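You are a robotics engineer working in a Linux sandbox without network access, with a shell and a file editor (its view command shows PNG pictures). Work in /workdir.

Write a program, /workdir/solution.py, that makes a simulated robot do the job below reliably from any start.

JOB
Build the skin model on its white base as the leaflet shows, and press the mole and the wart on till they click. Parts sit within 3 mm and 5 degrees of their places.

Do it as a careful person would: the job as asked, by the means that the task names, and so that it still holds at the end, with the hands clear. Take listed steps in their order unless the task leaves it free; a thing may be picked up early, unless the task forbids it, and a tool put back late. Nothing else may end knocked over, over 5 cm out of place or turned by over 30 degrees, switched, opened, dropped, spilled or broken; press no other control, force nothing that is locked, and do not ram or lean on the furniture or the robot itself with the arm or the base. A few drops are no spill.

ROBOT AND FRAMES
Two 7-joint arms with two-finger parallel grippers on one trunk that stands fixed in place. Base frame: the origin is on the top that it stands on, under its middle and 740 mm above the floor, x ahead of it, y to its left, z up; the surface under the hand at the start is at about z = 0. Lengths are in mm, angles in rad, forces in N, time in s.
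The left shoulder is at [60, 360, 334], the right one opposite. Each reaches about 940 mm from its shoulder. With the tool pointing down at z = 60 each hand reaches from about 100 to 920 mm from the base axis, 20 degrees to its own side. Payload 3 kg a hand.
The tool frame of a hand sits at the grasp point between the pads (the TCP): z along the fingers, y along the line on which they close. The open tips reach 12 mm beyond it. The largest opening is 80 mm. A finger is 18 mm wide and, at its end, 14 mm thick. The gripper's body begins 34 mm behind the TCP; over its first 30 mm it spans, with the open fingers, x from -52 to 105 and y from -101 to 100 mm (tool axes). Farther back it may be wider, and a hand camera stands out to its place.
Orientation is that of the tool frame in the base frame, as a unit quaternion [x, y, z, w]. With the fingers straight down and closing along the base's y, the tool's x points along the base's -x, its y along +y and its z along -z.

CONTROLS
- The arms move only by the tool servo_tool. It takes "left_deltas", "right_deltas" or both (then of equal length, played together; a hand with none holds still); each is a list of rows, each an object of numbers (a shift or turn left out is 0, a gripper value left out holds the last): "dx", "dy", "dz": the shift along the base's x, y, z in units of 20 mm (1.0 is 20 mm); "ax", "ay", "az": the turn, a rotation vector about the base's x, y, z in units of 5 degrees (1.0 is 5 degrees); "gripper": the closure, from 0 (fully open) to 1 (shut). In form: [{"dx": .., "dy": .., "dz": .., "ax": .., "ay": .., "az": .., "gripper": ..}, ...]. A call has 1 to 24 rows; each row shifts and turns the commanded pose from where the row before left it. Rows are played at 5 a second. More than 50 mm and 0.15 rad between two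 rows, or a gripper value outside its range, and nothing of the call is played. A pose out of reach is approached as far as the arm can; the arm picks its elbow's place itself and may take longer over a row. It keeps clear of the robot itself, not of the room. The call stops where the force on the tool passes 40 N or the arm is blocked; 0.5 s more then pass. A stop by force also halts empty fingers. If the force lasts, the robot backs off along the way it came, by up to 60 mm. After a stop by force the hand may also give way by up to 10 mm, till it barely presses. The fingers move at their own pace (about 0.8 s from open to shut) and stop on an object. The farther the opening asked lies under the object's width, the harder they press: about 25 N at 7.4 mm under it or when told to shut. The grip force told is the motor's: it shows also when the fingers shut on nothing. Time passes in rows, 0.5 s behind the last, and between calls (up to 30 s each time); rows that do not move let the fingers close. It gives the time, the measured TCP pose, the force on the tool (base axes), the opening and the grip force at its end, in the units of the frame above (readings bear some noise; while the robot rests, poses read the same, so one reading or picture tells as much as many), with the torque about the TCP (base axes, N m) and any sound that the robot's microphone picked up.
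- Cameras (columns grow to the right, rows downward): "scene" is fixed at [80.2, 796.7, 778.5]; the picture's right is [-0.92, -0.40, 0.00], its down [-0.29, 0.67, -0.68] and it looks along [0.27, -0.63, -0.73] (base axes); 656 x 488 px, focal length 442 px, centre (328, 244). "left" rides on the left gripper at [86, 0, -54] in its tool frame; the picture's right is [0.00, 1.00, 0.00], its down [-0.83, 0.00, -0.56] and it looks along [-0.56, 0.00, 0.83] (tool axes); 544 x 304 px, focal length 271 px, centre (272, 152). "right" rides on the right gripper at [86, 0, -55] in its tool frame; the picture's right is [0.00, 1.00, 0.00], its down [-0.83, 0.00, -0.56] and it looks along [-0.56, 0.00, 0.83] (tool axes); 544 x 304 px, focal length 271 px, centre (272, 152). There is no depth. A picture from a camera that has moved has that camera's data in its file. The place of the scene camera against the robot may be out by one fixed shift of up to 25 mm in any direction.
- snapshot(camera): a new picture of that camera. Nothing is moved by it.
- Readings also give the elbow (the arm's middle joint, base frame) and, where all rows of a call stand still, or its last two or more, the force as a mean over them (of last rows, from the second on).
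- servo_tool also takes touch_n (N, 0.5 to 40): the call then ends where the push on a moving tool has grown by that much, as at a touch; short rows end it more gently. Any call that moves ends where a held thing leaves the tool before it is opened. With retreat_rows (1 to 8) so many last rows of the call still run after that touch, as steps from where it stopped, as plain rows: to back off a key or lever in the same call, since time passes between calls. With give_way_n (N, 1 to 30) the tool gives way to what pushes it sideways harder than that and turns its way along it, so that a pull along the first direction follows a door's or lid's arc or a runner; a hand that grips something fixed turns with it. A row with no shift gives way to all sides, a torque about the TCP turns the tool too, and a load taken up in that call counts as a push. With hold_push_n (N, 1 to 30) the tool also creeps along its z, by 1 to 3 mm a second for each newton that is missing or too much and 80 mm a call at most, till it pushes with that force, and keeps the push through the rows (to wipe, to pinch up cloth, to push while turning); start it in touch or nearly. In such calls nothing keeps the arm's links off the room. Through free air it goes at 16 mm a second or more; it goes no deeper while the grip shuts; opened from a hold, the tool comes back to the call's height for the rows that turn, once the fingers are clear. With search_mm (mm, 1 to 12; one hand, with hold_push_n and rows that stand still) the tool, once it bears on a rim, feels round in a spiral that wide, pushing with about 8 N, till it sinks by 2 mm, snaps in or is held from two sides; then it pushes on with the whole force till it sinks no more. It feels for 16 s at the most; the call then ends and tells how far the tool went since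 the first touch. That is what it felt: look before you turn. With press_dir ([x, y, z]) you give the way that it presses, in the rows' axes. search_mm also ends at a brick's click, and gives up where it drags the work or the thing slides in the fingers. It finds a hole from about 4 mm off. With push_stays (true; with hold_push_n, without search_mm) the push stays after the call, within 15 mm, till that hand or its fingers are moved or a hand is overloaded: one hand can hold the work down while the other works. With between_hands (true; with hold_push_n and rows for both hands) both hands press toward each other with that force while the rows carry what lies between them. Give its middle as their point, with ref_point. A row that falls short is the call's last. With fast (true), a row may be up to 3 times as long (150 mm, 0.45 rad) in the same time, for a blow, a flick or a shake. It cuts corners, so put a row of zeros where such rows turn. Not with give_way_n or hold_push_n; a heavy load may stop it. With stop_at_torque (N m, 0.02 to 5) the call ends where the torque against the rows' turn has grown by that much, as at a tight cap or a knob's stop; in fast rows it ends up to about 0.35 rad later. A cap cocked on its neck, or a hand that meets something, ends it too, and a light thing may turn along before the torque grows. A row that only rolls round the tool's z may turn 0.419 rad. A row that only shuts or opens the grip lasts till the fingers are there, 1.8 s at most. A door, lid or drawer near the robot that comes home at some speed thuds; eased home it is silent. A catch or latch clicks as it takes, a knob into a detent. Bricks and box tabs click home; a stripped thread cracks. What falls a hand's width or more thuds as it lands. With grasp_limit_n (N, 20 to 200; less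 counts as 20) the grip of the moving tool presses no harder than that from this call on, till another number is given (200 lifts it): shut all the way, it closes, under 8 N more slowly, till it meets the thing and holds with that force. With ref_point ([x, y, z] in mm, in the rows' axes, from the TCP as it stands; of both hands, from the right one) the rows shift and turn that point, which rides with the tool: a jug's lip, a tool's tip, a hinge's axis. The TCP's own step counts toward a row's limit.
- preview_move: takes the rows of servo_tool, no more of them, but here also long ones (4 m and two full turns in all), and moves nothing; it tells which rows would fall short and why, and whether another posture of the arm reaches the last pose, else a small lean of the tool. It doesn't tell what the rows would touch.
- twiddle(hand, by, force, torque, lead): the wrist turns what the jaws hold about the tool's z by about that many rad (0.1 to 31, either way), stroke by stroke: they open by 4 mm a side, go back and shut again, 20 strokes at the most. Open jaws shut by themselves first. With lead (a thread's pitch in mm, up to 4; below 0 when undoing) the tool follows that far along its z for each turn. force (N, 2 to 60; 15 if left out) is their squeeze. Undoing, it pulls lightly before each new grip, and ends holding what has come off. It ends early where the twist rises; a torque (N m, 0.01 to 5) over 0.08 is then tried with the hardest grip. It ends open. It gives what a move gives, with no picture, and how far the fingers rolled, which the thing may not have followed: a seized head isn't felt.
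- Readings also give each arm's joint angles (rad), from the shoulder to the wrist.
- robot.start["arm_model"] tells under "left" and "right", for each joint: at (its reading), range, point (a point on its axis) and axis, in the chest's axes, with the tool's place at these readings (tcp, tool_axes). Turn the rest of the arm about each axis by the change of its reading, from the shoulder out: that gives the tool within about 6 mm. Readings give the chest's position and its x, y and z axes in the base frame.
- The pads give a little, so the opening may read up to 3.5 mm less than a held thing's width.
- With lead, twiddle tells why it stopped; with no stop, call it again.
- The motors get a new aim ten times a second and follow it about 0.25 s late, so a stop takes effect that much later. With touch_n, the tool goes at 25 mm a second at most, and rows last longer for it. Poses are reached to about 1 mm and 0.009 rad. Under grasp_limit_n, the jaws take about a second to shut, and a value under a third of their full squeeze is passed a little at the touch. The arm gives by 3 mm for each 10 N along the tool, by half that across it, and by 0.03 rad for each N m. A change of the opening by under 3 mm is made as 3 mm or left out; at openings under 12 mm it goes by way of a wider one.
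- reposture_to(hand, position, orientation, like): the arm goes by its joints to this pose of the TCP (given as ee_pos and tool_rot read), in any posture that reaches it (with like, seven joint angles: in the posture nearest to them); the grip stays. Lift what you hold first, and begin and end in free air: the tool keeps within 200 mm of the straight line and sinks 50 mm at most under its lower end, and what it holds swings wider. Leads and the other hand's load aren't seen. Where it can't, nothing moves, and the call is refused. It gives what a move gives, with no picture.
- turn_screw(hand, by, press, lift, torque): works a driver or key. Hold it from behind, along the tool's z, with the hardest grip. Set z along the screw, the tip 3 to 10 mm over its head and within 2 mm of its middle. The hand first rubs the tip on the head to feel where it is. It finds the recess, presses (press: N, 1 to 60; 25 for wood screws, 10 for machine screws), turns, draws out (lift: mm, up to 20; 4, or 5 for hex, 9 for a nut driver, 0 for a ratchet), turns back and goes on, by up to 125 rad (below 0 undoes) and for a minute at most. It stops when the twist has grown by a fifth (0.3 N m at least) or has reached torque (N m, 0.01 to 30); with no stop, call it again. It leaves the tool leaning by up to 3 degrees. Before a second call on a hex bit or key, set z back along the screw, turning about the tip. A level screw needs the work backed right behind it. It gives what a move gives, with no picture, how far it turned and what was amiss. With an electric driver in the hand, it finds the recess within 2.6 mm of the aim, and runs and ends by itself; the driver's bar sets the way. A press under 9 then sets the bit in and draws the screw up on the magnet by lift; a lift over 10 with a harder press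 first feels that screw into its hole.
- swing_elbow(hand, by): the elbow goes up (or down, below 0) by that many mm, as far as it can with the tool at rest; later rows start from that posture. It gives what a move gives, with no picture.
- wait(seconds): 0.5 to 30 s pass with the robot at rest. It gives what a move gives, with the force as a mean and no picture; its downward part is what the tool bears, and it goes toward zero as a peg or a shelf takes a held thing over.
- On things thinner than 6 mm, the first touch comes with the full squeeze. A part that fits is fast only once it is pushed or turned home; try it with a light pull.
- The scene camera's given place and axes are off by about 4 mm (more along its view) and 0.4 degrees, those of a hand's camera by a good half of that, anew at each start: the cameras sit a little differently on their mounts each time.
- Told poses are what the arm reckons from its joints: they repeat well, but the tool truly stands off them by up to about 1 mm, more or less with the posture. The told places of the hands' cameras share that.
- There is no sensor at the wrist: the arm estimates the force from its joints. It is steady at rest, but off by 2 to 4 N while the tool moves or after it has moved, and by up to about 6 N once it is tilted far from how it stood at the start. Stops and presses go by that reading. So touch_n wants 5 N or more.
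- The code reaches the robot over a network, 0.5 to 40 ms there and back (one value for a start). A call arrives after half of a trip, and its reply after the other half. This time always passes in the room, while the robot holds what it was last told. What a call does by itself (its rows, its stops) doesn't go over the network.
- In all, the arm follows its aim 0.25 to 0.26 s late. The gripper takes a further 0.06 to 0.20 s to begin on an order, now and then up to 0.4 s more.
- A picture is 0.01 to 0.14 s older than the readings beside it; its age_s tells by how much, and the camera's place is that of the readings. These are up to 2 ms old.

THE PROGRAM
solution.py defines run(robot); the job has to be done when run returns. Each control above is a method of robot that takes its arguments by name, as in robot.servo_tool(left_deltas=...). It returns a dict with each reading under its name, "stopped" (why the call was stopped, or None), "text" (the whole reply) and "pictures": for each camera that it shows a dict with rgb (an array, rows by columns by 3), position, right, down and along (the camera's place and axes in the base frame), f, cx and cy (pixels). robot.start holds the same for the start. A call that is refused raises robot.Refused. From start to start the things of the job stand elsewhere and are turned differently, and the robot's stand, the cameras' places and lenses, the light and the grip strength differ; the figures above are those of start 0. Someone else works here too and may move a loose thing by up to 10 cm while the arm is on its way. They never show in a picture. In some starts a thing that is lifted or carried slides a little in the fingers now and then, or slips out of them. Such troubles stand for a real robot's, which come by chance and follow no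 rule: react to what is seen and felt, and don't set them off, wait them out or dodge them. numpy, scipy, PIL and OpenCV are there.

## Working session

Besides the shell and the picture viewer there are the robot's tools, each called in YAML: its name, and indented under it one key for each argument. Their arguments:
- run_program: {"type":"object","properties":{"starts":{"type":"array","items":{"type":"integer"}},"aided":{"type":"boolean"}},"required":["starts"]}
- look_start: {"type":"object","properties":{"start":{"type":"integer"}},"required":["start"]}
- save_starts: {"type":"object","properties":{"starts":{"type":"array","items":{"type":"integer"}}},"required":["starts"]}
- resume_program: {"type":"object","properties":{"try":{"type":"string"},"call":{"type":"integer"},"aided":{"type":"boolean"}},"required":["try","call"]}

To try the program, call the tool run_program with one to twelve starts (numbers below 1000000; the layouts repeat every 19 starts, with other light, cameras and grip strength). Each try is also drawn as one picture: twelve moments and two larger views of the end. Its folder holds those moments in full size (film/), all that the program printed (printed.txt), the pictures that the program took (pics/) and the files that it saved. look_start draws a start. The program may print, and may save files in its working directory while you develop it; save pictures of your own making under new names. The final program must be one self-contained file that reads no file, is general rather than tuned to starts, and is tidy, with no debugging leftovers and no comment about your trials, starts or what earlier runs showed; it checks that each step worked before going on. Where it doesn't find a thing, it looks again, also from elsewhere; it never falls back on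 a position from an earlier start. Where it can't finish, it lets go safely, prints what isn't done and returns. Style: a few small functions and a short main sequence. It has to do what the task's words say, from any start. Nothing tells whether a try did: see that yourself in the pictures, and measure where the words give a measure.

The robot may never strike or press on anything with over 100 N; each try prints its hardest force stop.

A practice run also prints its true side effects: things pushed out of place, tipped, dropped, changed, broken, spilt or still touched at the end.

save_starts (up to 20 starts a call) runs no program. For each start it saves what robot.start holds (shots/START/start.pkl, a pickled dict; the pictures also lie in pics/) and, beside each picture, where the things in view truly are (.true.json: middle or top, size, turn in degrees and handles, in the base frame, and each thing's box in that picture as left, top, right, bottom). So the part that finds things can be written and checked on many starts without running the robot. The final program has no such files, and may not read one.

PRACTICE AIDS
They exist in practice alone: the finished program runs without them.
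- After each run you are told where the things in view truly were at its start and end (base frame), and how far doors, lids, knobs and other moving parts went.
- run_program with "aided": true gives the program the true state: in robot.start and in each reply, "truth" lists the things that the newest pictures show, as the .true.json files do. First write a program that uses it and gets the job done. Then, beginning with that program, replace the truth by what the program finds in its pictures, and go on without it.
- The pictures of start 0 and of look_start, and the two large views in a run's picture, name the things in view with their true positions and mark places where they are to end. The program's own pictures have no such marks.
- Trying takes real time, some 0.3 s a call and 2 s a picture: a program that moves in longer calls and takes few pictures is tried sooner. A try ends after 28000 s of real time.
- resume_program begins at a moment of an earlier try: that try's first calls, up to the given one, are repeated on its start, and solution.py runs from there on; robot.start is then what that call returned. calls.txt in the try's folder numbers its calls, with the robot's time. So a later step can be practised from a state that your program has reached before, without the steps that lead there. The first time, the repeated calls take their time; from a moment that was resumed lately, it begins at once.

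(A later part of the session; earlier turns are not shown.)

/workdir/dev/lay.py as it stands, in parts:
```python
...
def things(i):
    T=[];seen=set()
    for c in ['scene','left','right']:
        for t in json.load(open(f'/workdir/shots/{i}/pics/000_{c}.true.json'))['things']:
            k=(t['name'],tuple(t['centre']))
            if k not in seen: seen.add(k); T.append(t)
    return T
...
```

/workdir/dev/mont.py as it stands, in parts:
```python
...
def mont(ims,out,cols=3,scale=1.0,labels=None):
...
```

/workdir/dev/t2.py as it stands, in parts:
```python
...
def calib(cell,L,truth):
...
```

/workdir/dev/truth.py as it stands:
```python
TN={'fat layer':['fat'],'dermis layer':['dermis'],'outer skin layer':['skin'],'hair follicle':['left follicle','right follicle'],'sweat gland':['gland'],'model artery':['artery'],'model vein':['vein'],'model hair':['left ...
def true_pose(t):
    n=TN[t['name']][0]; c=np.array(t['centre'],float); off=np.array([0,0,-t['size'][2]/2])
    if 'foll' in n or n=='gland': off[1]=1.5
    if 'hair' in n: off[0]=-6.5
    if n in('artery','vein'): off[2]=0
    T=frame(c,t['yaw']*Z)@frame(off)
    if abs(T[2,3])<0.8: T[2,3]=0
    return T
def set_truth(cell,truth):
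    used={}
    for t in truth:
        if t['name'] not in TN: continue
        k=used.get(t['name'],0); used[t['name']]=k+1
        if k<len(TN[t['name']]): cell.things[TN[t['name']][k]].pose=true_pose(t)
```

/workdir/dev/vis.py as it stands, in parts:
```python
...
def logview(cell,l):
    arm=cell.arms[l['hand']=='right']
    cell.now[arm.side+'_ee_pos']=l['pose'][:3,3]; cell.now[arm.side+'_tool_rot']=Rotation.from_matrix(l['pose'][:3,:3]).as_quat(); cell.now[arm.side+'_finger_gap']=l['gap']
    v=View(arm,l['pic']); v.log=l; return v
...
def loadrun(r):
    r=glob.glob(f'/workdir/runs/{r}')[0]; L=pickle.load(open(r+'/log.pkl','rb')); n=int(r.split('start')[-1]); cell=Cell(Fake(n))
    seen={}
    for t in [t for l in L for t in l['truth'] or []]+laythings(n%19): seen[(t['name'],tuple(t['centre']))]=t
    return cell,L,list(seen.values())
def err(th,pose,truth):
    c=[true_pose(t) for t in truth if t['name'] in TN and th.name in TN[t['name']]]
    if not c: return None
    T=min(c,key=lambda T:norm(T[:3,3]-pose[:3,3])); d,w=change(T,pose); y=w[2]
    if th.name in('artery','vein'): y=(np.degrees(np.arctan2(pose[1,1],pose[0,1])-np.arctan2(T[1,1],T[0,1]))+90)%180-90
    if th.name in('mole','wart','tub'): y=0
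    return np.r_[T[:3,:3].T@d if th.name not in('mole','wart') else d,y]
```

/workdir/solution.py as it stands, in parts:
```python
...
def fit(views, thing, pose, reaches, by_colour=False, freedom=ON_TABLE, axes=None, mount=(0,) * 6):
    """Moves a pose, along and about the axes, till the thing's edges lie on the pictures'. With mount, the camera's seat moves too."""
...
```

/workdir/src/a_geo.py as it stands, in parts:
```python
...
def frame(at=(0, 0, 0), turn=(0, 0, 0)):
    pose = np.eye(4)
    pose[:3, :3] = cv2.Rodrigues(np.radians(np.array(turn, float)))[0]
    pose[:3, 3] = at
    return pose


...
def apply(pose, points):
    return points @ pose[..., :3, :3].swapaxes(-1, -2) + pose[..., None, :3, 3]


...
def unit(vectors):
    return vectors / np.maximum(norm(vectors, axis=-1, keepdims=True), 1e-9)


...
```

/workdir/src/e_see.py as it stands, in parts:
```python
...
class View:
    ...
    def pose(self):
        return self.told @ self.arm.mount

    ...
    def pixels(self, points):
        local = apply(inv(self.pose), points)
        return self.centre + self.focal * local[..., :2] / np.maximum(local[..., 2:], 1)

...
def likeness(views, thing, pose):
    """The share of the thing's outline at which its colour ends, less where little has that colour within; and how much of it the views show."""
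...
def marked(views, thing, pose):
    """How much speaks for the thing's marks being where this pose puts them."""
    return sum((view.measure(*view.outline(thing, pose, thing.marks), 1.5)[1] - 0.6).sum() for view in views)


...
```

View /workdir/start0/pics/000_scene.png

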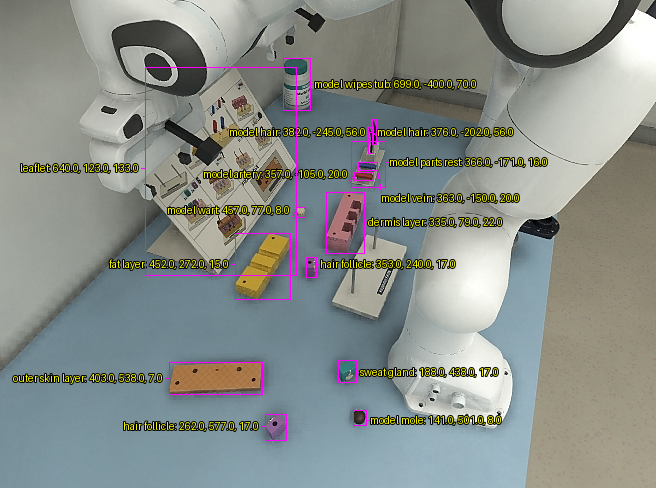

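```bash
cd /workdir; cat > dev/t4.py <<'EOF'
# close-view fit test
exec(open('/workdir/dev/t2.py').read().split("if __name__")[0])
for r in sys.argv[1:]:
    cell,L,truth=loadrun(r); set_truth(cell,truth); T=cell.things
    calib(cell,L,truth); s=''
    rng=np.random.default_rng(0)
    for th in cell.parts:
        vs=[logview(cell,l) for l in L if l['tag']=='inspect '+th.name]
        if not vs: continue
        tr=[t for v in vs for t in v.log['truth']]
        c=[true_pose(t) for t in vs[0].log['truth'] if t['name'] in TN and th.name in TN[t['name']]]
        if not c: continue
        P=min(c,key=lambda T:norm(vs[0].pixels(T[None,:3,3])-vs[0].centre))
        # assign the other twin
        for o in cell.parts:
            if o is not th and o.pose is not None and norm(o.pose[:3,3]-P[:3,3])<5: o.pose=th.pose
        th.pose=P
        guess=P@frame((*rng.normal(0,2,2),0),rng.normal(0,5)*Z)
        p=fit(vs,th,guess,(12,6,3),True); e1=err(th,p,tr)
        p=fit(vs,th,p,(3,2,1.5)); e=err(th,p,tr)
        m=marked(vs,th,p)-marked(vs,th,p@frame(turn=180*Z)) if th.marks is not None else 0
        print(r,vs[0].arm.side[0],'%-14s'%th.name,e1.round(1),e.round(1),'like %.2f %.2f'%likeness(vs,th,p),'marks %.1f'%m,flush=True)
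EOF
export OMP_NUM_THREADS=1; ls runs | grep -E '^01[56]' | xargs -P2 -n1 python dev/t4.py > v/t4.txt 2>&1; sort -k3,4 v/t4.txt | awk '{print}' | cut -c5-
```

```text
start11 r artery         [ 0.2 -1.1  0.   0.2] [ 0.2 -0.6  0.   0.2] like 0.93 2.00 marks 0.0
start16 l artery         [ 1.8  1.9  0.  -1. ] [ 1.8  0.1  0.  -0.7] like 0.80 2.00 marks 0.0
start21 r artery         [ 0.1 -3.1  0.   0.7] [ 0.7 -0.8  0.   0.7] like 0.67 2.00 marks 0.0
start13 r artery         [-0.1  0.3  0.  -0.4] [0.2 0.5 0.  0.1] like 0.94 2.00 marks 0.0
start14 r artery         [-0.2  2.5  0.   0.7] [ 0.4 -0.4  0.   0.9] like 0.75 2.00 marks 0.0
start28 r artery         [-0.2 -0.2  0.  -0.6] [-0.2 -0.8  0.  -0.7] like 0.97 2.00 marks 0.0
start10 r artery         [-0.4  0.1  0.   0.6] [0.1 0.1 0.  0.4] like 0.97 2.00 marks 0.0
start17 l artery         [-0.4 -1.8  0.  -1.1] [-0.1  0.5  0.   0.4] like 0.70 2.00 marks 0.0
start23 r artery         [-0.7 -0.5  0.  -1.3] [-0.1  0.4  0.   0.7] like 0.83 2.00 marks 0.0
start18 l artery         [-1.3  0.8  0.   0.8] [-1.2  0.5  0.   0.2] like 0.96 2.00 marks 0.0
start20 r artery         [-1.4  0.5  0.   2.4] [-0.9  0.2  0.   0.7] like 0.91 2.00 marks 0.0
start26 l artery         [0.1 0.4 0.  0.5] [0.4 0.3 0.  2.3] like 0.67 2.00 marks 0.0
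start15 l artery         [0.2 0.9 0.  0. ] [-0.2  1.7  0.   0. ] like 0.89 2.00 marks 0.0
start22 r artery         [0.4 2.3 0.  0.2] [0.9 1.8 0.  0.2] like 0.75 2.00 marks 0.0
start19 r artery         [1.  1.8 0.  0.4] [0.3 1.1 0.  0.6] like 0.98 2.00 marks 0.0
start28 r dermis         [ 1.7  0.1  0.  -0.8] [ 0.3 -0.1  0.  -0.5] like 0.89 2.00 marks 327.2
start15 r dermis         [-0.1  0.   0.   0.1] [ 0.1 -0.5  0.   0.5] like 0.94 2.00 marks 360.2
start21 r dermis         [-0.1  0.3  0.   0.5] [-0.5 -0.4  0.  -0. ] like 0.95 2.00 marks 363.9
start14 r dermis         [-0.2 -2.2  0.   0.8] [-0.6 -0.3  0.   0.8] like 0.84 2.00 marks 340.3
start17 l dermis         [-0.2 -0.   0.   0. ] [-0.3 -0.   0.   0.2] like 0.92 2.00 marks 352.3
start20 r dermis         [-0.7 -0.6  0.   0.7] [-0.4 -0.6  0.   0.4] like 0.93 2.00 marks 343.0
start23 r dermis         [-0.8  0.6  0.   0.2] [-0.7  0.4  0.   0.1] like 0.88 2.00 marks 363.5
start26 r dermis         [-1.7 -0.4  0.   0.2] [-0.2 -0.4  0.  -0.2] like 0.91 2.00 marks 348.5
start19 l dermis         [-2.2 -0.6  0.   0.3] [-2.6 -1.7  0.   0.3] like 0.82 2.00 marks 225.5
start10 r dermis         [0.1 0.8 0.  0. ] [-0.   0.5  0.   0.1] like 0.73 2.00 marks 344.8
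start11 r dermis         [0.6 0.2 0.  0.3] [0.4 0.  0.  0.3] like 1.00 2.00 marks 344.3
start16 l dermis         [0.6 1.  0.  0.1] [ 0.5  0.6  0.  -0.1] like 0.95 2.00 marks 352.4
start18 r dermis         [0.6 0.  0.  0.1] [0.1 0.5 0.  0.2] like 0.82 2.00 marks 342.1
start22 r dermis         [1.1 0.4 0.  0.1] [ 1.2 -0.3  0.   0.4] like 1.00 2.00 marks 358.1
start15 l fat            [ 0.3 -0.4  0.  -0.3] [-0.2 -0.2  0.  -0.3] like 0.97 2.00 marks 108.8
start17 l fat            [ 0.1  0.   0.  -0.1] [-0.2  0.6  0.  -0.2] like 0.99 2.00 marks 109.0
start20 r fat            [ 0.1 -0.3  0.  -0.3] [ 0.4 -0.8  0.  -0.1] like 0.98 2.00 marks 108.8
start21 l fat            [ 0.5  0.8  0.  -0.7] [ 0.2  0.   0.  -0.6] like 0.98 2.00 marks 105.5
start23 l fat            [ 0.3 -0.3  0.  -0. ] [ 0.4 -0.5  0.   0. ] like 0.98 2.00 marks 100.5
start11 l fat            [-0.4 -0.2  0.  -0.4] [-0.4  0.2  0.  -0.2] like 1.00 2.00 marks 115.3
start28 l fat            [-0.5 -4.9  0.   0.5] [-0.5 -4.4  0.   0.1] like 0.63 2.00 marks 72.2
start10 l fat            [-0.8 -0.1  0.  -0.2] [-0.6 -0.1  0.  -0.2] like 0.95 2.00 marks 109.5
start18 l fat            [-1.   0.2  0.  -0.2] [-1.5 -1.   0.  -0.4] like 0.99 2.00 marks 102.8
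start26 l fat            [-1.   0.3  0.   0.1] [-1.5  0.9  0.   0.4] like 0.97 2.00 marks 104.8
start16 l fat            [-1.8 -1.8  0.   0.3] [-1.1 -0.8  0.  -0. ] like 1.00 2.00 marks 109.1
start19 l fat            [-1.8  1.4  0.  -0.8] [-3.   1.5  0.  -1.5] like 0.84 2.00 marks 79.1
start13 l fat            [0.  0.3 0.  0. ] [-0.1  0.3  0.   0.1] like 1.00 2.00 marks 115.3
start22 r fat            [0.2 0.6 0.  0.6] [0.2 0.4 0.  0.5] like 0.98 2.00 marks 114.7
start14 l fat            [0.3 0.  0.  0.1] [ 0.4 -0.3  0.   0.1] like 0.97 2.00 marks 110.2
start10 r gland          [ 0.9  0.5  0.  -0.5] [ 0.9  0.4  0.  -0.1] like 0.98 2.00 marks 25.0
start13 l gland          [ 0.2  0.5  0.  -0.6] [ 0.2  0.6  0.  -0.7] like 0.99 2.00 marks 28.5
start15 l gland          [ 0.  -0.3  0.   0.6] [0.4 0.3 0.  5.5] like 0.82 2.00 marks 4.8
start23 l gland          [-0.1 -0.2  0.  -1.6] [-0.4 -0.1  0.  -0.2] like 0.95 2.00 marks 8.4
start26 l gland          [-0.1 -0.1  0.   2.8] [-0.3 -0.2  0.  -0.3] like 0.70 2.00 marks 15.0
start14 r gland          [-0.3 -0.2  0.   2.7] [-0.4 -0.1  0.   0.8] like 0.90 2.00 marks 27.0
start17 l gland          [-0.4 -0.1  0.   0.2] [-0.5  0.2  0.  -0.5] like 0.85 2.00 marks 6.0
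start16 l gland          [-0.5  0.4  0.   0.4] [-0.1  0.9  0.  -0.7] like 0.74 2.00 marks -4.0
start20 r gland          [-0.8  0.2  0.  -1.1] [-0.8  0.2  0.  -0.4] like 0.84 2.00 marks 21.8
start28 r gland          [-0.8  0.3  0.  -2.4] [-1.1  0.5  0.  -0.7] like 0.93 2.00 marks 13.9
start21 l gland          [0.3 0.5 0.  0.7] [ 0.7  0.7  0.  -2. ] like 0.98 2.00 marks -0.2
start11 l gland          [0.4 0.9 0.  0.1] [0.6 0.8 0.  0.8] like 0.89 2.00 marks 25.8
start18 r gland          [0.6 0.4 0.  1.8] [ 0.7  0.5  0.  -0.2] like 0.98 2.00 marks 22.5
start22 r gland          [1.7 0.5 0.  0.3] [ 1.7  0.7  0.  -0.4] like 0.88 2.00 marks 13.6
start10 l left follicle  [-0.2  0.4  0.  -1.8] [-0.6  0.5  0.  -0.2] like 0.98 2.00 marks 24.4
start11 r left follicle  [0.4 0.3 0.  0.5] [0.4 0.3 0.  0.5] like 0.97 2.00 marks 33.1
start13 r left follicle  [0.7 0.3 0.  0.2] [ 0.8  0.4  0.  -1. ] like 0.99 2.00 marks 0.0
start14 r left follicle  [-0.2  0.2  0.   0.3] [-0.2  0.1  0.   0.2] like 0.95 2.00 marks 13.3
start15 r left follicle  [-0.2  0.9  0.   1.6] [-0.3  0.6  0.   0.4] like 0.93 2.00 marks 16.9
start16 r left follicle  [ 1.3  0.9  0.  -2.5] [ 0.9  0.9  0.  -0.7] like 0.94 2.00 marks 24.7
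start17 l left follicle  [-0.2  0.1  0.  -1.5] [-0.3 -0.1  0.  -0.7] like 0.98 2.00 marks 6.0
start18 l left follicle  [-1.8 -0.1  0.   0.5] [-2.1 -0.5  0.   0.6] like 0.89 2.00 marks 9.3
start19 l left follicle  [-2.5  0.1  0.  -0.6] [-3.  -0.3  0.   0.6] like 0.47 2.00 marks 8.4
start20 l left follicle  [ 0.7 -0.3  0.   1. ] [ 0.5 -0.4  0.  -1.3] like 0.98 2.00 marks 20.6
start21 l left follicle  [0.  0.5 0.  0.4] [-0.7  0.6  0.  -0.1] like 0.91 2.00 marks 0.2
start22 r left follicle  [-0.9 -1.9  0.   1.2] [-1.1 -1.8  0.   1.5] like 0.90 2.00 marks 2.0
start23 r left follicle  [ 0.2  0.7  0.  -0.3] [0.1 0.6 0.  0.4] like 0.92 2.00 marks 12.6
start26 l left follicle  [-0.1  1.   0.  -2.2] [-0.9  1.7  0.  -0.5] like 0.85 2.00 marks 15.3
start28 r left follicle  [ 0.2 -0.7  0.   1.2] [-0.1 -1.   0.  -1.2] like 0.96 2.00 marks 13.9
start10 r left hair      [ 1.7 -0.1  0.  -0.4] [-0.3 -0.1  0.  -0.6] like 0.42 2.00 marks 0.0
start11 r left hair      [ 0.6 -0.6  0.   1.6] [-0.6 -0.2  0.  -0.4] like 0.55 2.00 marks 0.0
start13 r left hair      [ 0.3  0.3  0.  -1.7] [-0.3  0.1  0.  -0.6] like 0.59 2.00 marks 0.0
start14 r left hair      [-0.4  1.3  0.  -2.3] [-0.3  1.1  0.  -1.4] like 0.95 1.61 marks 0.0
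start15 l left hair      [ 0.6 -1.2  0.   1.2] [ 0.3 -1.1  0.   0.7] like 0.97 1.73 marks 0.0
start16 r left hair      [-0.2 -0.5  0.  -1.8] [-0.5 -0.7  0.  -0.5] like 0.97 1.60 marks 0.0
start17 l left hair      [ 0.8 -0.8  0.  -0.7] [ 0.5 -0.6  0.  -1.1] like 0.94 1.60 marks 0.0
start18 l left hair      [ 0.2  1.   0.  -3.6] [ 0.1  1.1  0.  -4. ] like 0.98 1.76 marks 0.0
start19 r left hair      [ 0.2  1.3  0.  -4.6] [ 0.4  1.1  0.  -3.3] like 0.65 1.89 marks 0.0
start20 l left hair      [ 0.1  0.1  0.  -1.7] [ 0.   0.2  0.  -2.1] like 1.00 1.76 marks 0.0
start21 r left hair      [-0.3  0.   0.   2.7] [-0.4 -0.2  0.   2. ] like 0.93 1.64 marks 0.0
start22 r left hair      [ 0.3 -0.5  0.   1.9] [ 0.8 -0.5  0.   5.5] like 0.98 1.75 marks 0.0
start23 r left hair      [ 0.3 -0.7  0.  -0.9] [ 0.5 -0.6  0.  -0. ] like 0.70 1.85 marks 0.0
start26 r left hair      [-0.6  0.8  0.  -1.9] [-0.4  0.6  0.  -0.8] like 0.61 2.00 marks 0.0
start28 r left hair      [-0.1 -0.6  0.  -0.7] [-0.3 -0.6  0.   0.4] like 0.96 1.84 marks 0.0
start20 l mole           [ 1.9 -0.6  0.   0. ] [ 0.8 -0.4  0.   0. ] like 0.99 2.00 marks 0.0
start22 l mole           [ 0.2 -0.5  0.   0. ] [ 0.4 -0.3  0.   0. ] like 1.00 2.00 marks 0.0
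start11 l mole           [-0.2 -0.5  0.   0. ] [-0.8 -1.1  0.   0. ] like 1.00 2.00 marks 0.0
start13 l mole           [-0.2 -0.1  0.   0. ] [-0.6  0.8  0.   0. ] like 0.98 2.00 marks 0.0
start28 r mole           [-0.2 -0.9  0.   0. ] [ 0.2 -1.5  0.   0. ] like 0.90 2.00 marks 0.0
start23 r mole           [-0.4 -0.3  0.   0. ] [-0.7 -1.1  0.   0. ] like 0.94 2.00 marks 0.0
start15 l mole           [-0.5 -0.1  0.   0. ] [-1.2  0.4  0.   0. ] like 1.00 2.00 marks 0.0
start21 l mole           [-0.7 -0.1  0.   0. ] [ 0.1 -1.2  0.   0. ] like 0.98 2.00 marks 0.0
start18 l mole           [-1.7  0.2  0.   0. ] [-1.8 -0.6  0.   0. ] like 0.92 2.00 marks 0.0
start14 l mole           [0.2 0.9 0.  0. ] [-0.1  1.3  0.   0. ] like 1.00 2.00 marks 0.0
start26 l mole           [0.3 0.8 0.  0. ] [-0.   1.4  0.   0. ] like 0.94 2.00 marks 0.0
start10 l mole           [0.5 0.1 0.  0. ] [-0.   0.4  0.   0. ] like 0.99 2.00 marks 0.0
start19 l mole           [0.5 1.9 0.  0. ] [1.8 4.9 0.  0. ] like 1.00 1.00 marks 0.0
start16 l mole           [0.8 0.9 0.  0. ] [0.5 0.2 0.  0. ] like 0.98 2.00 marks 0.0
start17 l mole           [1. 0. 0. 0.] [0.8 0.8 0.  0. ] like 0.98 2.00 marks 0.0
start10 l right follicle [-0.   0.7  0.  -0.5] [ 0.3  0.7  0.  -0.2] like 0.99 2.00 marks 12.7
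start11 l right follicle [-0.   0.1  0.  -1.1] [-0.3  0.3  0.  -0.2] like 1.00 2.00 marks 0.0
start13 l right follicle [ 0.1  0.6  0.  -0.4] [-0.3  0.3  0.  -0.1] like 0.88 2.00 marks 0.0
start14 l right follicle [-0.3 -0.2  0.  -3.5] [-1.4  0.5  0.  -0.7] like 0.90 2.00 marks 6.7
start15 l right follicle [-0.1  0.4  0.   2.4] [0.3 1.4 0.  4. ] like 0.79 2.00 marks 25.8
start16 l right follicle [0.7 0.1 0.  2.3] [0.7 0.1 0.  1.9] like 0.91 2.00 marks -3.7
start17 l right follicle [-0.9  0.8  0.  -1. ] [-0.3  0.6  0.  -0.4] like 0.98 2.00 marks 19.4
start18 l right follicle [ 0.4 -0.7  0.  -0.3] [ 0.3 -0.8  0.  -0. ] like 0.95 2.00 marks 20.4
start19 l right follicle [-2.4  2.   0.   0.9] [-3.   2.   0.   0.7] like 0.76 2.00 marks 5.3
start20 l right follicle [-0.2  1.6  0.  -0.1] [0.9 1.4 0.  0.2] like 0.87 2.00 marks 18.0
start21 l right follicle [ 0.3 -0.2  0.  -0.4] [ 0.4 -0.7  0.  -0.3] like 0.95 2.00 marks 4.2
start22 l right follicle [-1.1 -0.4  0.  -0.4] [-0.1 -0.4  0.  -0.4] like 0.97 2.00 marks -3.3
start23 r right follicle [-0.4  0.2  0.   1. ] [-0.4  0.2  0.   0.5] like 0.98 2.00 marks 23.5
start26 l right follicle [ 0.7  0.7  0.  -4.5] [ 0.8  0.   0.  -2.6] like 0.84 2.00 marks 19.3
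start28 r right follicle [-0.9 -0.3  0.  -2.5] [-1.1 -0.3  0.  -0.7] like 0.94 2.00 marks 15.5
start10 r right hair     [ 0.5  0.3  0.  -0.4] [-0.8  0.3  0.  -0.7] like 0.38 2.00 marks 0.0
start11 r right hair     [ 1.  -0.2  0.  -1.7] [-0.1 -0.6  0.   0.3] like 0.53 2.00 marks 0.0
start13 r right hair     [ 0.7  0.9  0.  -1.9] [-0.3  0.6  0.  -0.5] like 0.49 2.00 marks 0.0
start14 r right hair     [-0.8  1.4  0.  -7.4] [-0.9  0.9  0.  -3.9] like 0.97 1.60 marks 0.0
start15 l right hair     [ 0.2 -0.7  0.   4.1] [ 0.2 -0.6  0.   5.2] like 0.97 1.73 marks 0.0
start16 r right hair     [ 0.3 -0.8  0.  -2.6] [ 0.2 -0.9  0.  -1.7] like 0.97 1.58 marks 0.0
start17 l right hair     [-0.5 -0.1  0.  -1.1] [-0.5 -0.1  0.  -1.5] like 1.00 1.76 marks 0.0
start18 l right hair     [ 0.2  1.2  0.  -4.1] [ 0.1  1.2  0.  -3.9] like 0.98 1.67 marks 0.0
start19 r right hair     [-0.  -0.1  0.   0.4] [ 0.6  0.5  0.  -1.5] like 0.52 2.00 marks 0.0
start20 l right hair     [ 0.1  0.1  0.  -1. ] [-0.1  0.2  0.  -2.1] like 1.00 1.77 marks 0.0
start21 r right hair     [-0.2  0.3  0.   3.4] [0.1 0.3 0.  1.1] like 0.99 1.65 marks 0.0
start22 r right hair     [ 0.3 -0.2  0.  -0.2] [ 0.6 -0.4  0.   5.4] like 0.98 1.75 marks 0.0
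start23 r right hair     [-0.2  0.4  0.  -0.1] [-0.3  0.2  0.  -0.3] like 0.94 1.46 marks 0.0
start26 r right hair     [-1.3  1.   0.  -1.7] [-1.1  0.7  0.   0.1] like 0.76 1.79 marks 0.0
start28 r right hair     [-1.1 -0.2  0.   1.2] [-0.9  0.2  0.  -1.3] like 0.88 1.84 marks 0.0
start14 l skin           [ 1.3  0.4  0.  -0.6] [ 1.3  0.1  0.  -0.6] like 0.86 2.00 marks 202.1
start23 r skin           [ 1.   0.7  0.  -0.6] [ 0.5  0.3  0.  -0.2] like 0.99 2.00 marks 188.7
start26 l skin           [-0.   2.7  0.   0.5] [-0.1 -1.5  0.   0.4] like 0.84 2.00 marks 201.9
start13 l skin           [-0.2 -0.4  0.  -0.1] [-0.1 -0.4  0.  -0.1] like 1.00 2.00 marks 208.4
start17 l skin           [-0.3 -0.   0.  -0.5] [ 0.   0.1  0.  -0.5] like 1.00 2.00 marks 210.4
start21 l skin           [-0.4 -0.1  0.   0.1] [-0.7 -0.   0.  -0.1] like 0.87 2.00 marks 180.8
start18 r skin           [-0.6  0.1  0.   0.3] [-0.8  0.3  0.   0. ] like 0.98 2.00 marks 181.8
start20 l skin           [-0.6  2.4  0.   0.3] [-0.9  0.1  0.   0.2] like 1.00 2.00 marks 195.7
start11 l skin           [-0.7  0.   0.   0. ] [-0.5 -0.1  0.   0. ] like 0.89 2.00 marks 211.1
start10 l skin           [-1.  -1.1  0.   0.1] [-0.2 -0.5  0.   0.1] like 0.87 2.00 marks 199.4
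start19 l skin           [-2.5 -1.4  0.  -0.8] [-3.9  0.2  0.   0.3] like 0.58 2.00 marks 127.2
start28 l skin           [-3.1 -3.5  0.   0. ] [-3.3 -3.6  0.  -0. ] like 0.65 2.00 marks 127.3
start16 l skin           [0.3 1.8 0.  0.3] [0.8 1.1 0.  0.4] like 1.00 2.00 marks 197.6
start22 l skin           [1.4 0.3 0.  0.1] [1.3 0.4 0.  0.2] like 1.00 2.00 marks 187.0
start15 l skin           [1.9 0.7 0.  0. ] [ 1.2  1.3  0.  -0.1] like 0.92 2.00 marks 196.9
start13 r vein           [ 0.3 -0.   0.   0. ] [-0.2 -0.2  0.   0. ] like 0.97 2.00 marks 0.0
start15 l vein           [ 0.4  1.3  0.  -2.3] [-0.8  1.2  0.  -0.4] like 0.64 2.00 marks 0.0
start17 l vein           [ 0.6 -1.9  0.  -0.6] [ 0.6 -0.5  0.   0.4] like 0.91 2.00 marks 0.0
start22 r vein           [ 0.6  1.3  0.  -0.2] [0.8 0.8 0.  0.9] like 0.99 2.00 marks 0.0
start14 r vein           [-0.4  0.6  0.   0.7] [-0.3 -0.4  0.   1. ] like 0.94 1.90 marks 0.0
start11 r vein           [-0.6 -0.4  0.   0.1] [-0.2 -0.6  0.   0. ] like 0.93 2.00 marks 0.0
start21 r vein           [-0.6 -1.4  0.   1.1] [-0.3  0.3  0.   0.6] like 0.88 2.00 marks 0.0
start20 r vein           [-0.7  0.2  0.   0.2] [-0.7 -0.2  0.   0.9] like 0.94 2.00 marks 0.0
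start28 r vein           [-0.9 -0.8  0.  -1. ] [-0.9 -1.   0.  -0.8] like 0.99 2.00 marks 0.0
start18 l vein           [-1.2  0.6  0.  -0.2] [-1.1  0.2  0.  -0.7] like 0.98 2.00 marks 0.0
start19 r vein           [0.2 1.2 0.  0.5] [-0.   0.7  0.   0.7] like 0.99 2.00 marks 0.0
start10 r vein           [0.3 0.2 0.  0.5] [ 0.3 -0.1  0.   0.5] like 1.00 2.00 marks 0.0
start23 r vein           [0.3 0.5 0.  0.6] [0.  0.5 0.  0.5] like 0.96 2.00 marks 0.0
start26 l vein           [0.5 1.1 0.  1. ] [-0.4  0.7  0.   0.1] like 0.78 2.00 marks 0.0
start16 l vein           [0.8 1.1 0.  1.3] [1.4 1.2 0.  1.5] like 0.88 2.00 marks 0.0
start13 r wart           [ 0.3 -0.1  0.   0. ] [0.  0.4 0.  0. ] like 1.00 2.00 marks 0.0
start17 l wart           [ 0.5 -1.2  0.   0. ] [ 0.5 -0.3  0.   0. ] like 1.00 2.00 marks 0.0
start21 l wart           [ 0.6 -0.5  0.   0. ] [ 0.8 -0.2  0.   0. ] like 0.99 2.00 marks 0.0
start22 r wart           [ 2.5 -0.7  0.   0. ] [ 1.7 -1.   0.   0. ] like 0.96 2.00 marks 0.0
start14 r wart           [-0.2  0.2  0.   0. ] [-0.   0.6  0.   0. ] like 1.00 2.00 marks 0.0
start16 r wart           [-0.3  1.   0.   0. ] [-0.1  0.2  0.   0. ] like 0.97 2.00 marks 0.0
start28 r wart           [-0.9  0.1  0.   0. ] [-1.5  0.2  0.   0. ] like 1.00 2.00 marks 0.0
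start15 l wart           [-1.   0.3  0.   0. ] [-1.9  1.   0.   0. ] like 1.00 2.00 marks 0.0
start26 r wart           [-1.3 -0.6  0.   0. ] [-2.4 -0.2  0.   0. ] like 0.33 2.00 marks 0.0
start18 l wart           [0.4 1.4 0.  0. ] [0.5 1.2 0.  0. ] like 1.00 2.00 marks 0.0
start23 l wart           [0.7 0.5 0.  0. ] [0.5 0.3 0.  0. ] like 1.00 2.00 marks 0.0
start20 l wart           [0.9 1.3 0.  0. ] [0.3 0.6 0.  0. ] like 0.91 2.00 marks 0.0
start19 r wart           [1.8 0.2 0.  0. ] [1.  0.4 0.  0. ] like 1.00 2.00 marks 0.0
```

```bash
cd /workdir; cat > dev/t5.py <<'EOF'
exec(open('/workdir/dev/t2.py').read().split("if __name__")[0])
ims=[];lab=[]
for r,n in (('016_start16','gland'),('016_start21','gland'),('016_start15','gland'),('016_start21','left follicle'),('016_start22','left follicle'),('016_start16','right follicle'),('016_start22','right follicle'),('016_start14','gland'),('016_start23','right follicle'),('015_start11','left follicle'),('016_start26','gland'),('016_start17','left follicle')):
    cell,L,truth=loadrun(r); set_truth(cell,truth); th=cell.things[n]
    for l in [l for l in L if l['tag']=='inspect '+n]:
        v=logview(cell,l); c=[true_pose(t) for t in l['truth'] if t['name'] in TN and th.name in TN[t['name']]]
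        P=min(c,key=lambda T:norm(v.pixels(T[None,:3,3])-v.centre))
        u=v.pixels(apply(P,np.array([[0,0,17.]])))[0].astype(int)
        im=l['pic']['rgb'][u[1]-45:u[1]+45,u[0]-45:u[0]+45]
        s=unit(apply(inv(P),v.pose[None,:3,3])[0]-[0,0,17])
        ims.append(Image.fromarray(cv2.resize(im,None,fx=3,fy=3,interpolation=cv2.INTER_CUBIC))); lab.append(f'{r[4:]} {n} {s.round(1)}')
mont(ims,'/workdir/v/m.png',6,1.0,lab)
EOF
python dev/t5.py
```

```text
(no output)
```

View /workdir/v/m.png

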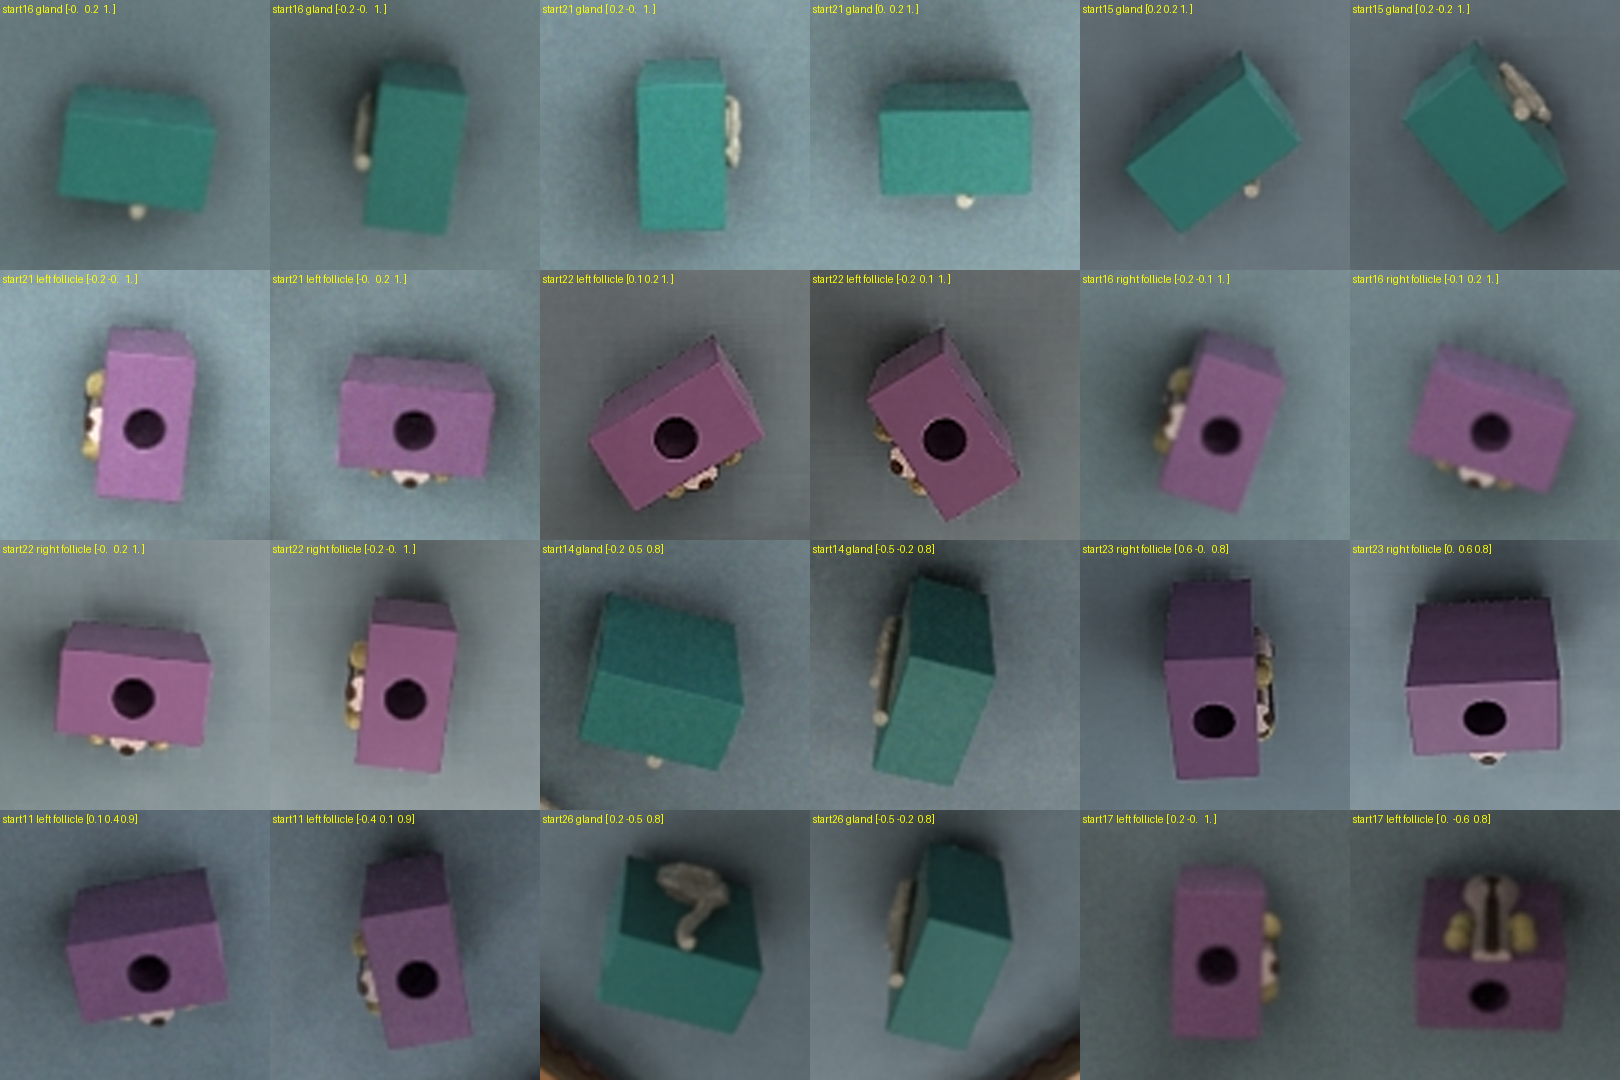

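```bash
cd /workdir; for r in runs/013_* runs/014_*; do echo "== $r $(grep -m1 -o 'grip [0-9.]*' $r/printed.txt)"; awk '/^(mole|wart) /{p=1; printf "%s", substr($0,1,70); n=0} p&&/lower/{l=$0} p&&/press z/{n++; last=$0; if(n==1) first=$0} p&&/short by/{print ""; print "      L:" substr(l,1,110); print "      n=" n " first" substr(first,12,40) " last" substr(last,12,90); p=0}' $r/printed.txt; done 2>&1 | cut -c1-170 | head -90
```

```text
== runs/013_start12 grip 25.8
mole left [ 0.  0. 20.] [ 0.1  0.4 -0.9] True t 438.4
      L:    lower 0.0 of 4.9 F [-0.5  1.8  2.6] gap 20.4 stopped in row 6 (left hand): the force on the tool changed  
      n=7 first z 3.9 [-1.   1.5  4.4] None [] last z 2.5 [-6.5  3.4 19.5] None ['heard: snap']
wart left [ 0.  0. 20.] [ 0.2 -0.1 -1. ] True t 483.1
      L:    lower 0.0 of 5.1 F [1.2 1.4 2.2] gap 20.4 stopped in row 8 (left hand): the force on the tool changed  []
      n=9 first z 4.1 [1.  1.6 4.2] None [] last z 1.7 [-2.8  6.5 20.4] None ['heard: snap']
== runs/013_start24 grip 35.5
mole right [ 0.  0. 20.] [ 0.  0. -1.] True t 428.1
      L:    lower 1.4 of 2.9 F [-5.7 -7.9 32.6] gap 20.3  []
      n=2 first z 0.1 [-5.9 -8.6 33.6] None [] last z 0.0 [-6.  -9.  34.2] None []
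wart right [ 0.  0. 20.] [-0.1 -0.1 -1. ] True t 473.5
      L:    lower 0.0 of 4.6 F [ 0.  -0.3  1.9] gap 20.7 stopped in row 5 (right hand): the force on the tool changed 
      n=8 first z 3.6 [-0.6 -0.4  4.1] None [] last z 2.3 [-6.4 -1.9 19.2] None ['heard: snap']
== runs/013_start3 
== runs/013_start8 grip 44.0
mole left [ 0.  0. 20.] [ 0.1  0.1 -1. ] True t 433.9
      L:    lower 0.0 of 4.5 F [ 0.  -0.4  3.1] gap 20.7 stopped in row 7 (left hand): the force on the tool changed  
      n=6 first z 3.5 [ 0.4 -0.7  3.5] None [] last z 2.4 [-2.1  1.3 12.3] None ['heard: snap']
wart left [ 0.  0. 20.] [-0.2  0.3 -0.9] True t 486.9
      L:    lower 0.0 of 4.8 F [0.3 2.6 1. ] gap 20.1 stopped in row 7 (left hand): the force on the tool changed  []
      n=10 first z 3.8 [0.  3.  2.4] None [] last z 2.7 [-4.6  8.8 20.5] None ['heard: snap']
== runs/014_start0 grip 25.2
mole left [ 0.  0. 20.] [-0.6  0.4 -0.7] True t 433.6
      L:    lower 1.3 of 1.9 F [-1.4  2.  12.3] gap 20.7  ['heard: snap']
      n=9 first z -0.9 [-3.8  0.4 14.4] None [] last z -5.4 [-2.5  3.4 22.2] None ['heard: pop']
wart right [ 0.  0. 20.] [ 0.  0. -1.] True t 486.3
      L:    lower 3.4 of 4.2 F [ 0.6 -1.2  1.3] gap 20.9  []
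      n=7 first z -0.3 [ 0.3 -2.   4.1] None [] last z -1.7 [-3.1 -5.7 13.6] None ['heard: snap']
== runs/014_start1 grip 30.2
mole left [ 0.  0. 20.] [ 0.  0. -1.] True t 479.6
      L:    lower 2.0 of 3.5 F [-1.6 -1.3  4.4] gap 20.3  ['head pan, tilt: [0.033, 1.075]']
      n=1 first z 0.4 [-1.9  2.2  8.9] None ['head pan, last z 0.4 [-1.9  2.2  8.9] None ['head pan, tilt: [0.033, 1.075]']
wart left [ 0.  0. 20.] [ 0.  0. -1.] True t 516.8
      L:    lower 4.1 of 5.1 F [ 1.7 -3.   6.9] gap 20.3  ['head pan, tilt: [0.033, 1.075]']
      n=1 first z -0.0 [ 1.7 -3.   6.7] None ['head pan last z -0.0 [ 1.7 -3.   6.7] None ['head pan, tilt: [0.033, 1.075]']
== runs/014_start2 grip 41.9
mole left [ 0.  0. 20.] [ 0.1  0.6 -0.8] True t 462.6mole left [ 0.  0. 20.] [ 0.5  0.5 -0.7] True t 475.8
      L:    lower 2.0 of 3.5 F [2.8 3.1 2.8] gap 20.7  []
      n=5 first z 0.5 [1.1 2.2 7.1] None [] last z -0.6 [-1.6  4.5 20.2] None ['heard: snap']
wart left [ 0.  0. 20.] [ 0.  0. -1.] True t 514.1
      L:    lower 2.4 of 4.0 F [-0.5  0.1  7.3] gap 19.9  []
      n=6 first z 0.5 [-1.6  2.  12.6] None [] last z -0.7 [-5.2  6.1 21. ] None ['heard: snap']
== runs/014_start3 grip 39.4
mole left [ 0.  0. 20.] [ 0.  0. -1.] True t 465.4
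      L:    lower 2.0 of 3.7 F [-1.6  0.5  4.1] gap 20.7 stopped in row 8 (left hand): the force on the tool changed  
      n=8 first z 0.7 [-1.9  0.5  4. ] None [] last z -0.6 [-5.8  5.6 18.6] None ['heard: snap']
wart left [ 0.  0. 20.] [ 0.  0. -1.] True t 506.3
      L:    lower 0.3 of 1.9 F [-7.6  2.9 12.9] gap 20.1  []
      n=4 first z 0.6 [-7.5  2.8 12.7] None [] last z -0.9 [-9.2  5.  18.8] None ['heard: snap']
== runs/014_start4 grip 31.1
mole left [ 0.  0. 20.] [ 0.  0. -1.] True t 531.9
      L:    lower 1.6 of 3.2 F [-2.   0.2  6.3] gap 20.9  []
      n=5 first z 0.5 [-2.8  1.4  9.2] None [] last z -0.5 [-2.6  3.7 15.1] None ['heard: snap']
wart left [ 0.  0. 20.] [-0.1 -0.1 -1. ] True t 581.6
      L:    lower 2.1 of 3.7 F [1.7 0.3 5.7] gap 20.9  []
      n=10 first z 0.5 [-0.4  1.4  8.3] None [] last z -2.9 [-1.5  2.7 18.7] None ['heard: snap']
== runs/014_start6 grip 29.6
mole left [ 0.  0. 20.] [ 0.  0. -1.] True t 508.2
      L:    lower 0.3 of 1.9 F [-5.3  4.6 16.4] gap 20.8  []
      n=5 first z -0.3 [-3.6  4.  17.2] None [] last z -3.4 [-6.5  4.7 18.6] None ['heard: snap']
wart left [ 0.  0. 20.] [ 0.  0. -1.] True t 552.1
      L:    lower 2.1 of 3.6 F [-0.7 -0.9  3.3] gap 20.8  []
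      n=7 first z 0.4 [ 0.8 -1.1  5.2] None [] last z -0.7 [-0.2  3.7 15.6] None ['heard: snap']
== runs/014_start7 grip 27.8
mole left [ 0.  0. 20.] [ 0.  0. -1.] True t 454.4
      L:    lower 0.4 of 2.0 F [ 0.1  2.2 12.8] gap 20.1  []
      n=4 first z 0.6 [ 1.3  1.5 12.7] None [] last z -0.5 [-0.4  4.  17. ] None ['heard: snap']
wart left [ 0.  0. 20.] [ 0.  0. -1.] True t 499.2
      L:    lower 1.8 of 3.4 F [0.9 0.8 7.3] gap 20.8  []
      n=14 first z 0.6 [1.  0.9 7.3] None [] last z -4.6 [-1.   3.5 20.2] None ['heard: snap']
== runs/014_start9 grip 37.7
mole left [ 0.  0. 20.] [ 0.  0. -1.] True t 475.5
      L:    lower 0.1 of 1.8 F [-0.9  8.3 11.7] gap 20.0  []
      n=3 first z 0.7 [-1.5  9.3 13.9] None [] last z -0.5 [-1.7  9.7 17. ] None ['heard: snap']
wart right [ 0.  0. 20.] [-0.6  0.4 -0.7] True t 517.9
      L:    lower 1.6 of 3.1 F [-2.3 -1.9  5.9] gap 20.4  []
      n=5 first z 0.4 [-3.1 -1.8  9.9] None [] last z -0.7 [-6.5 -1.2 19. ] None ['heard: snap']
```

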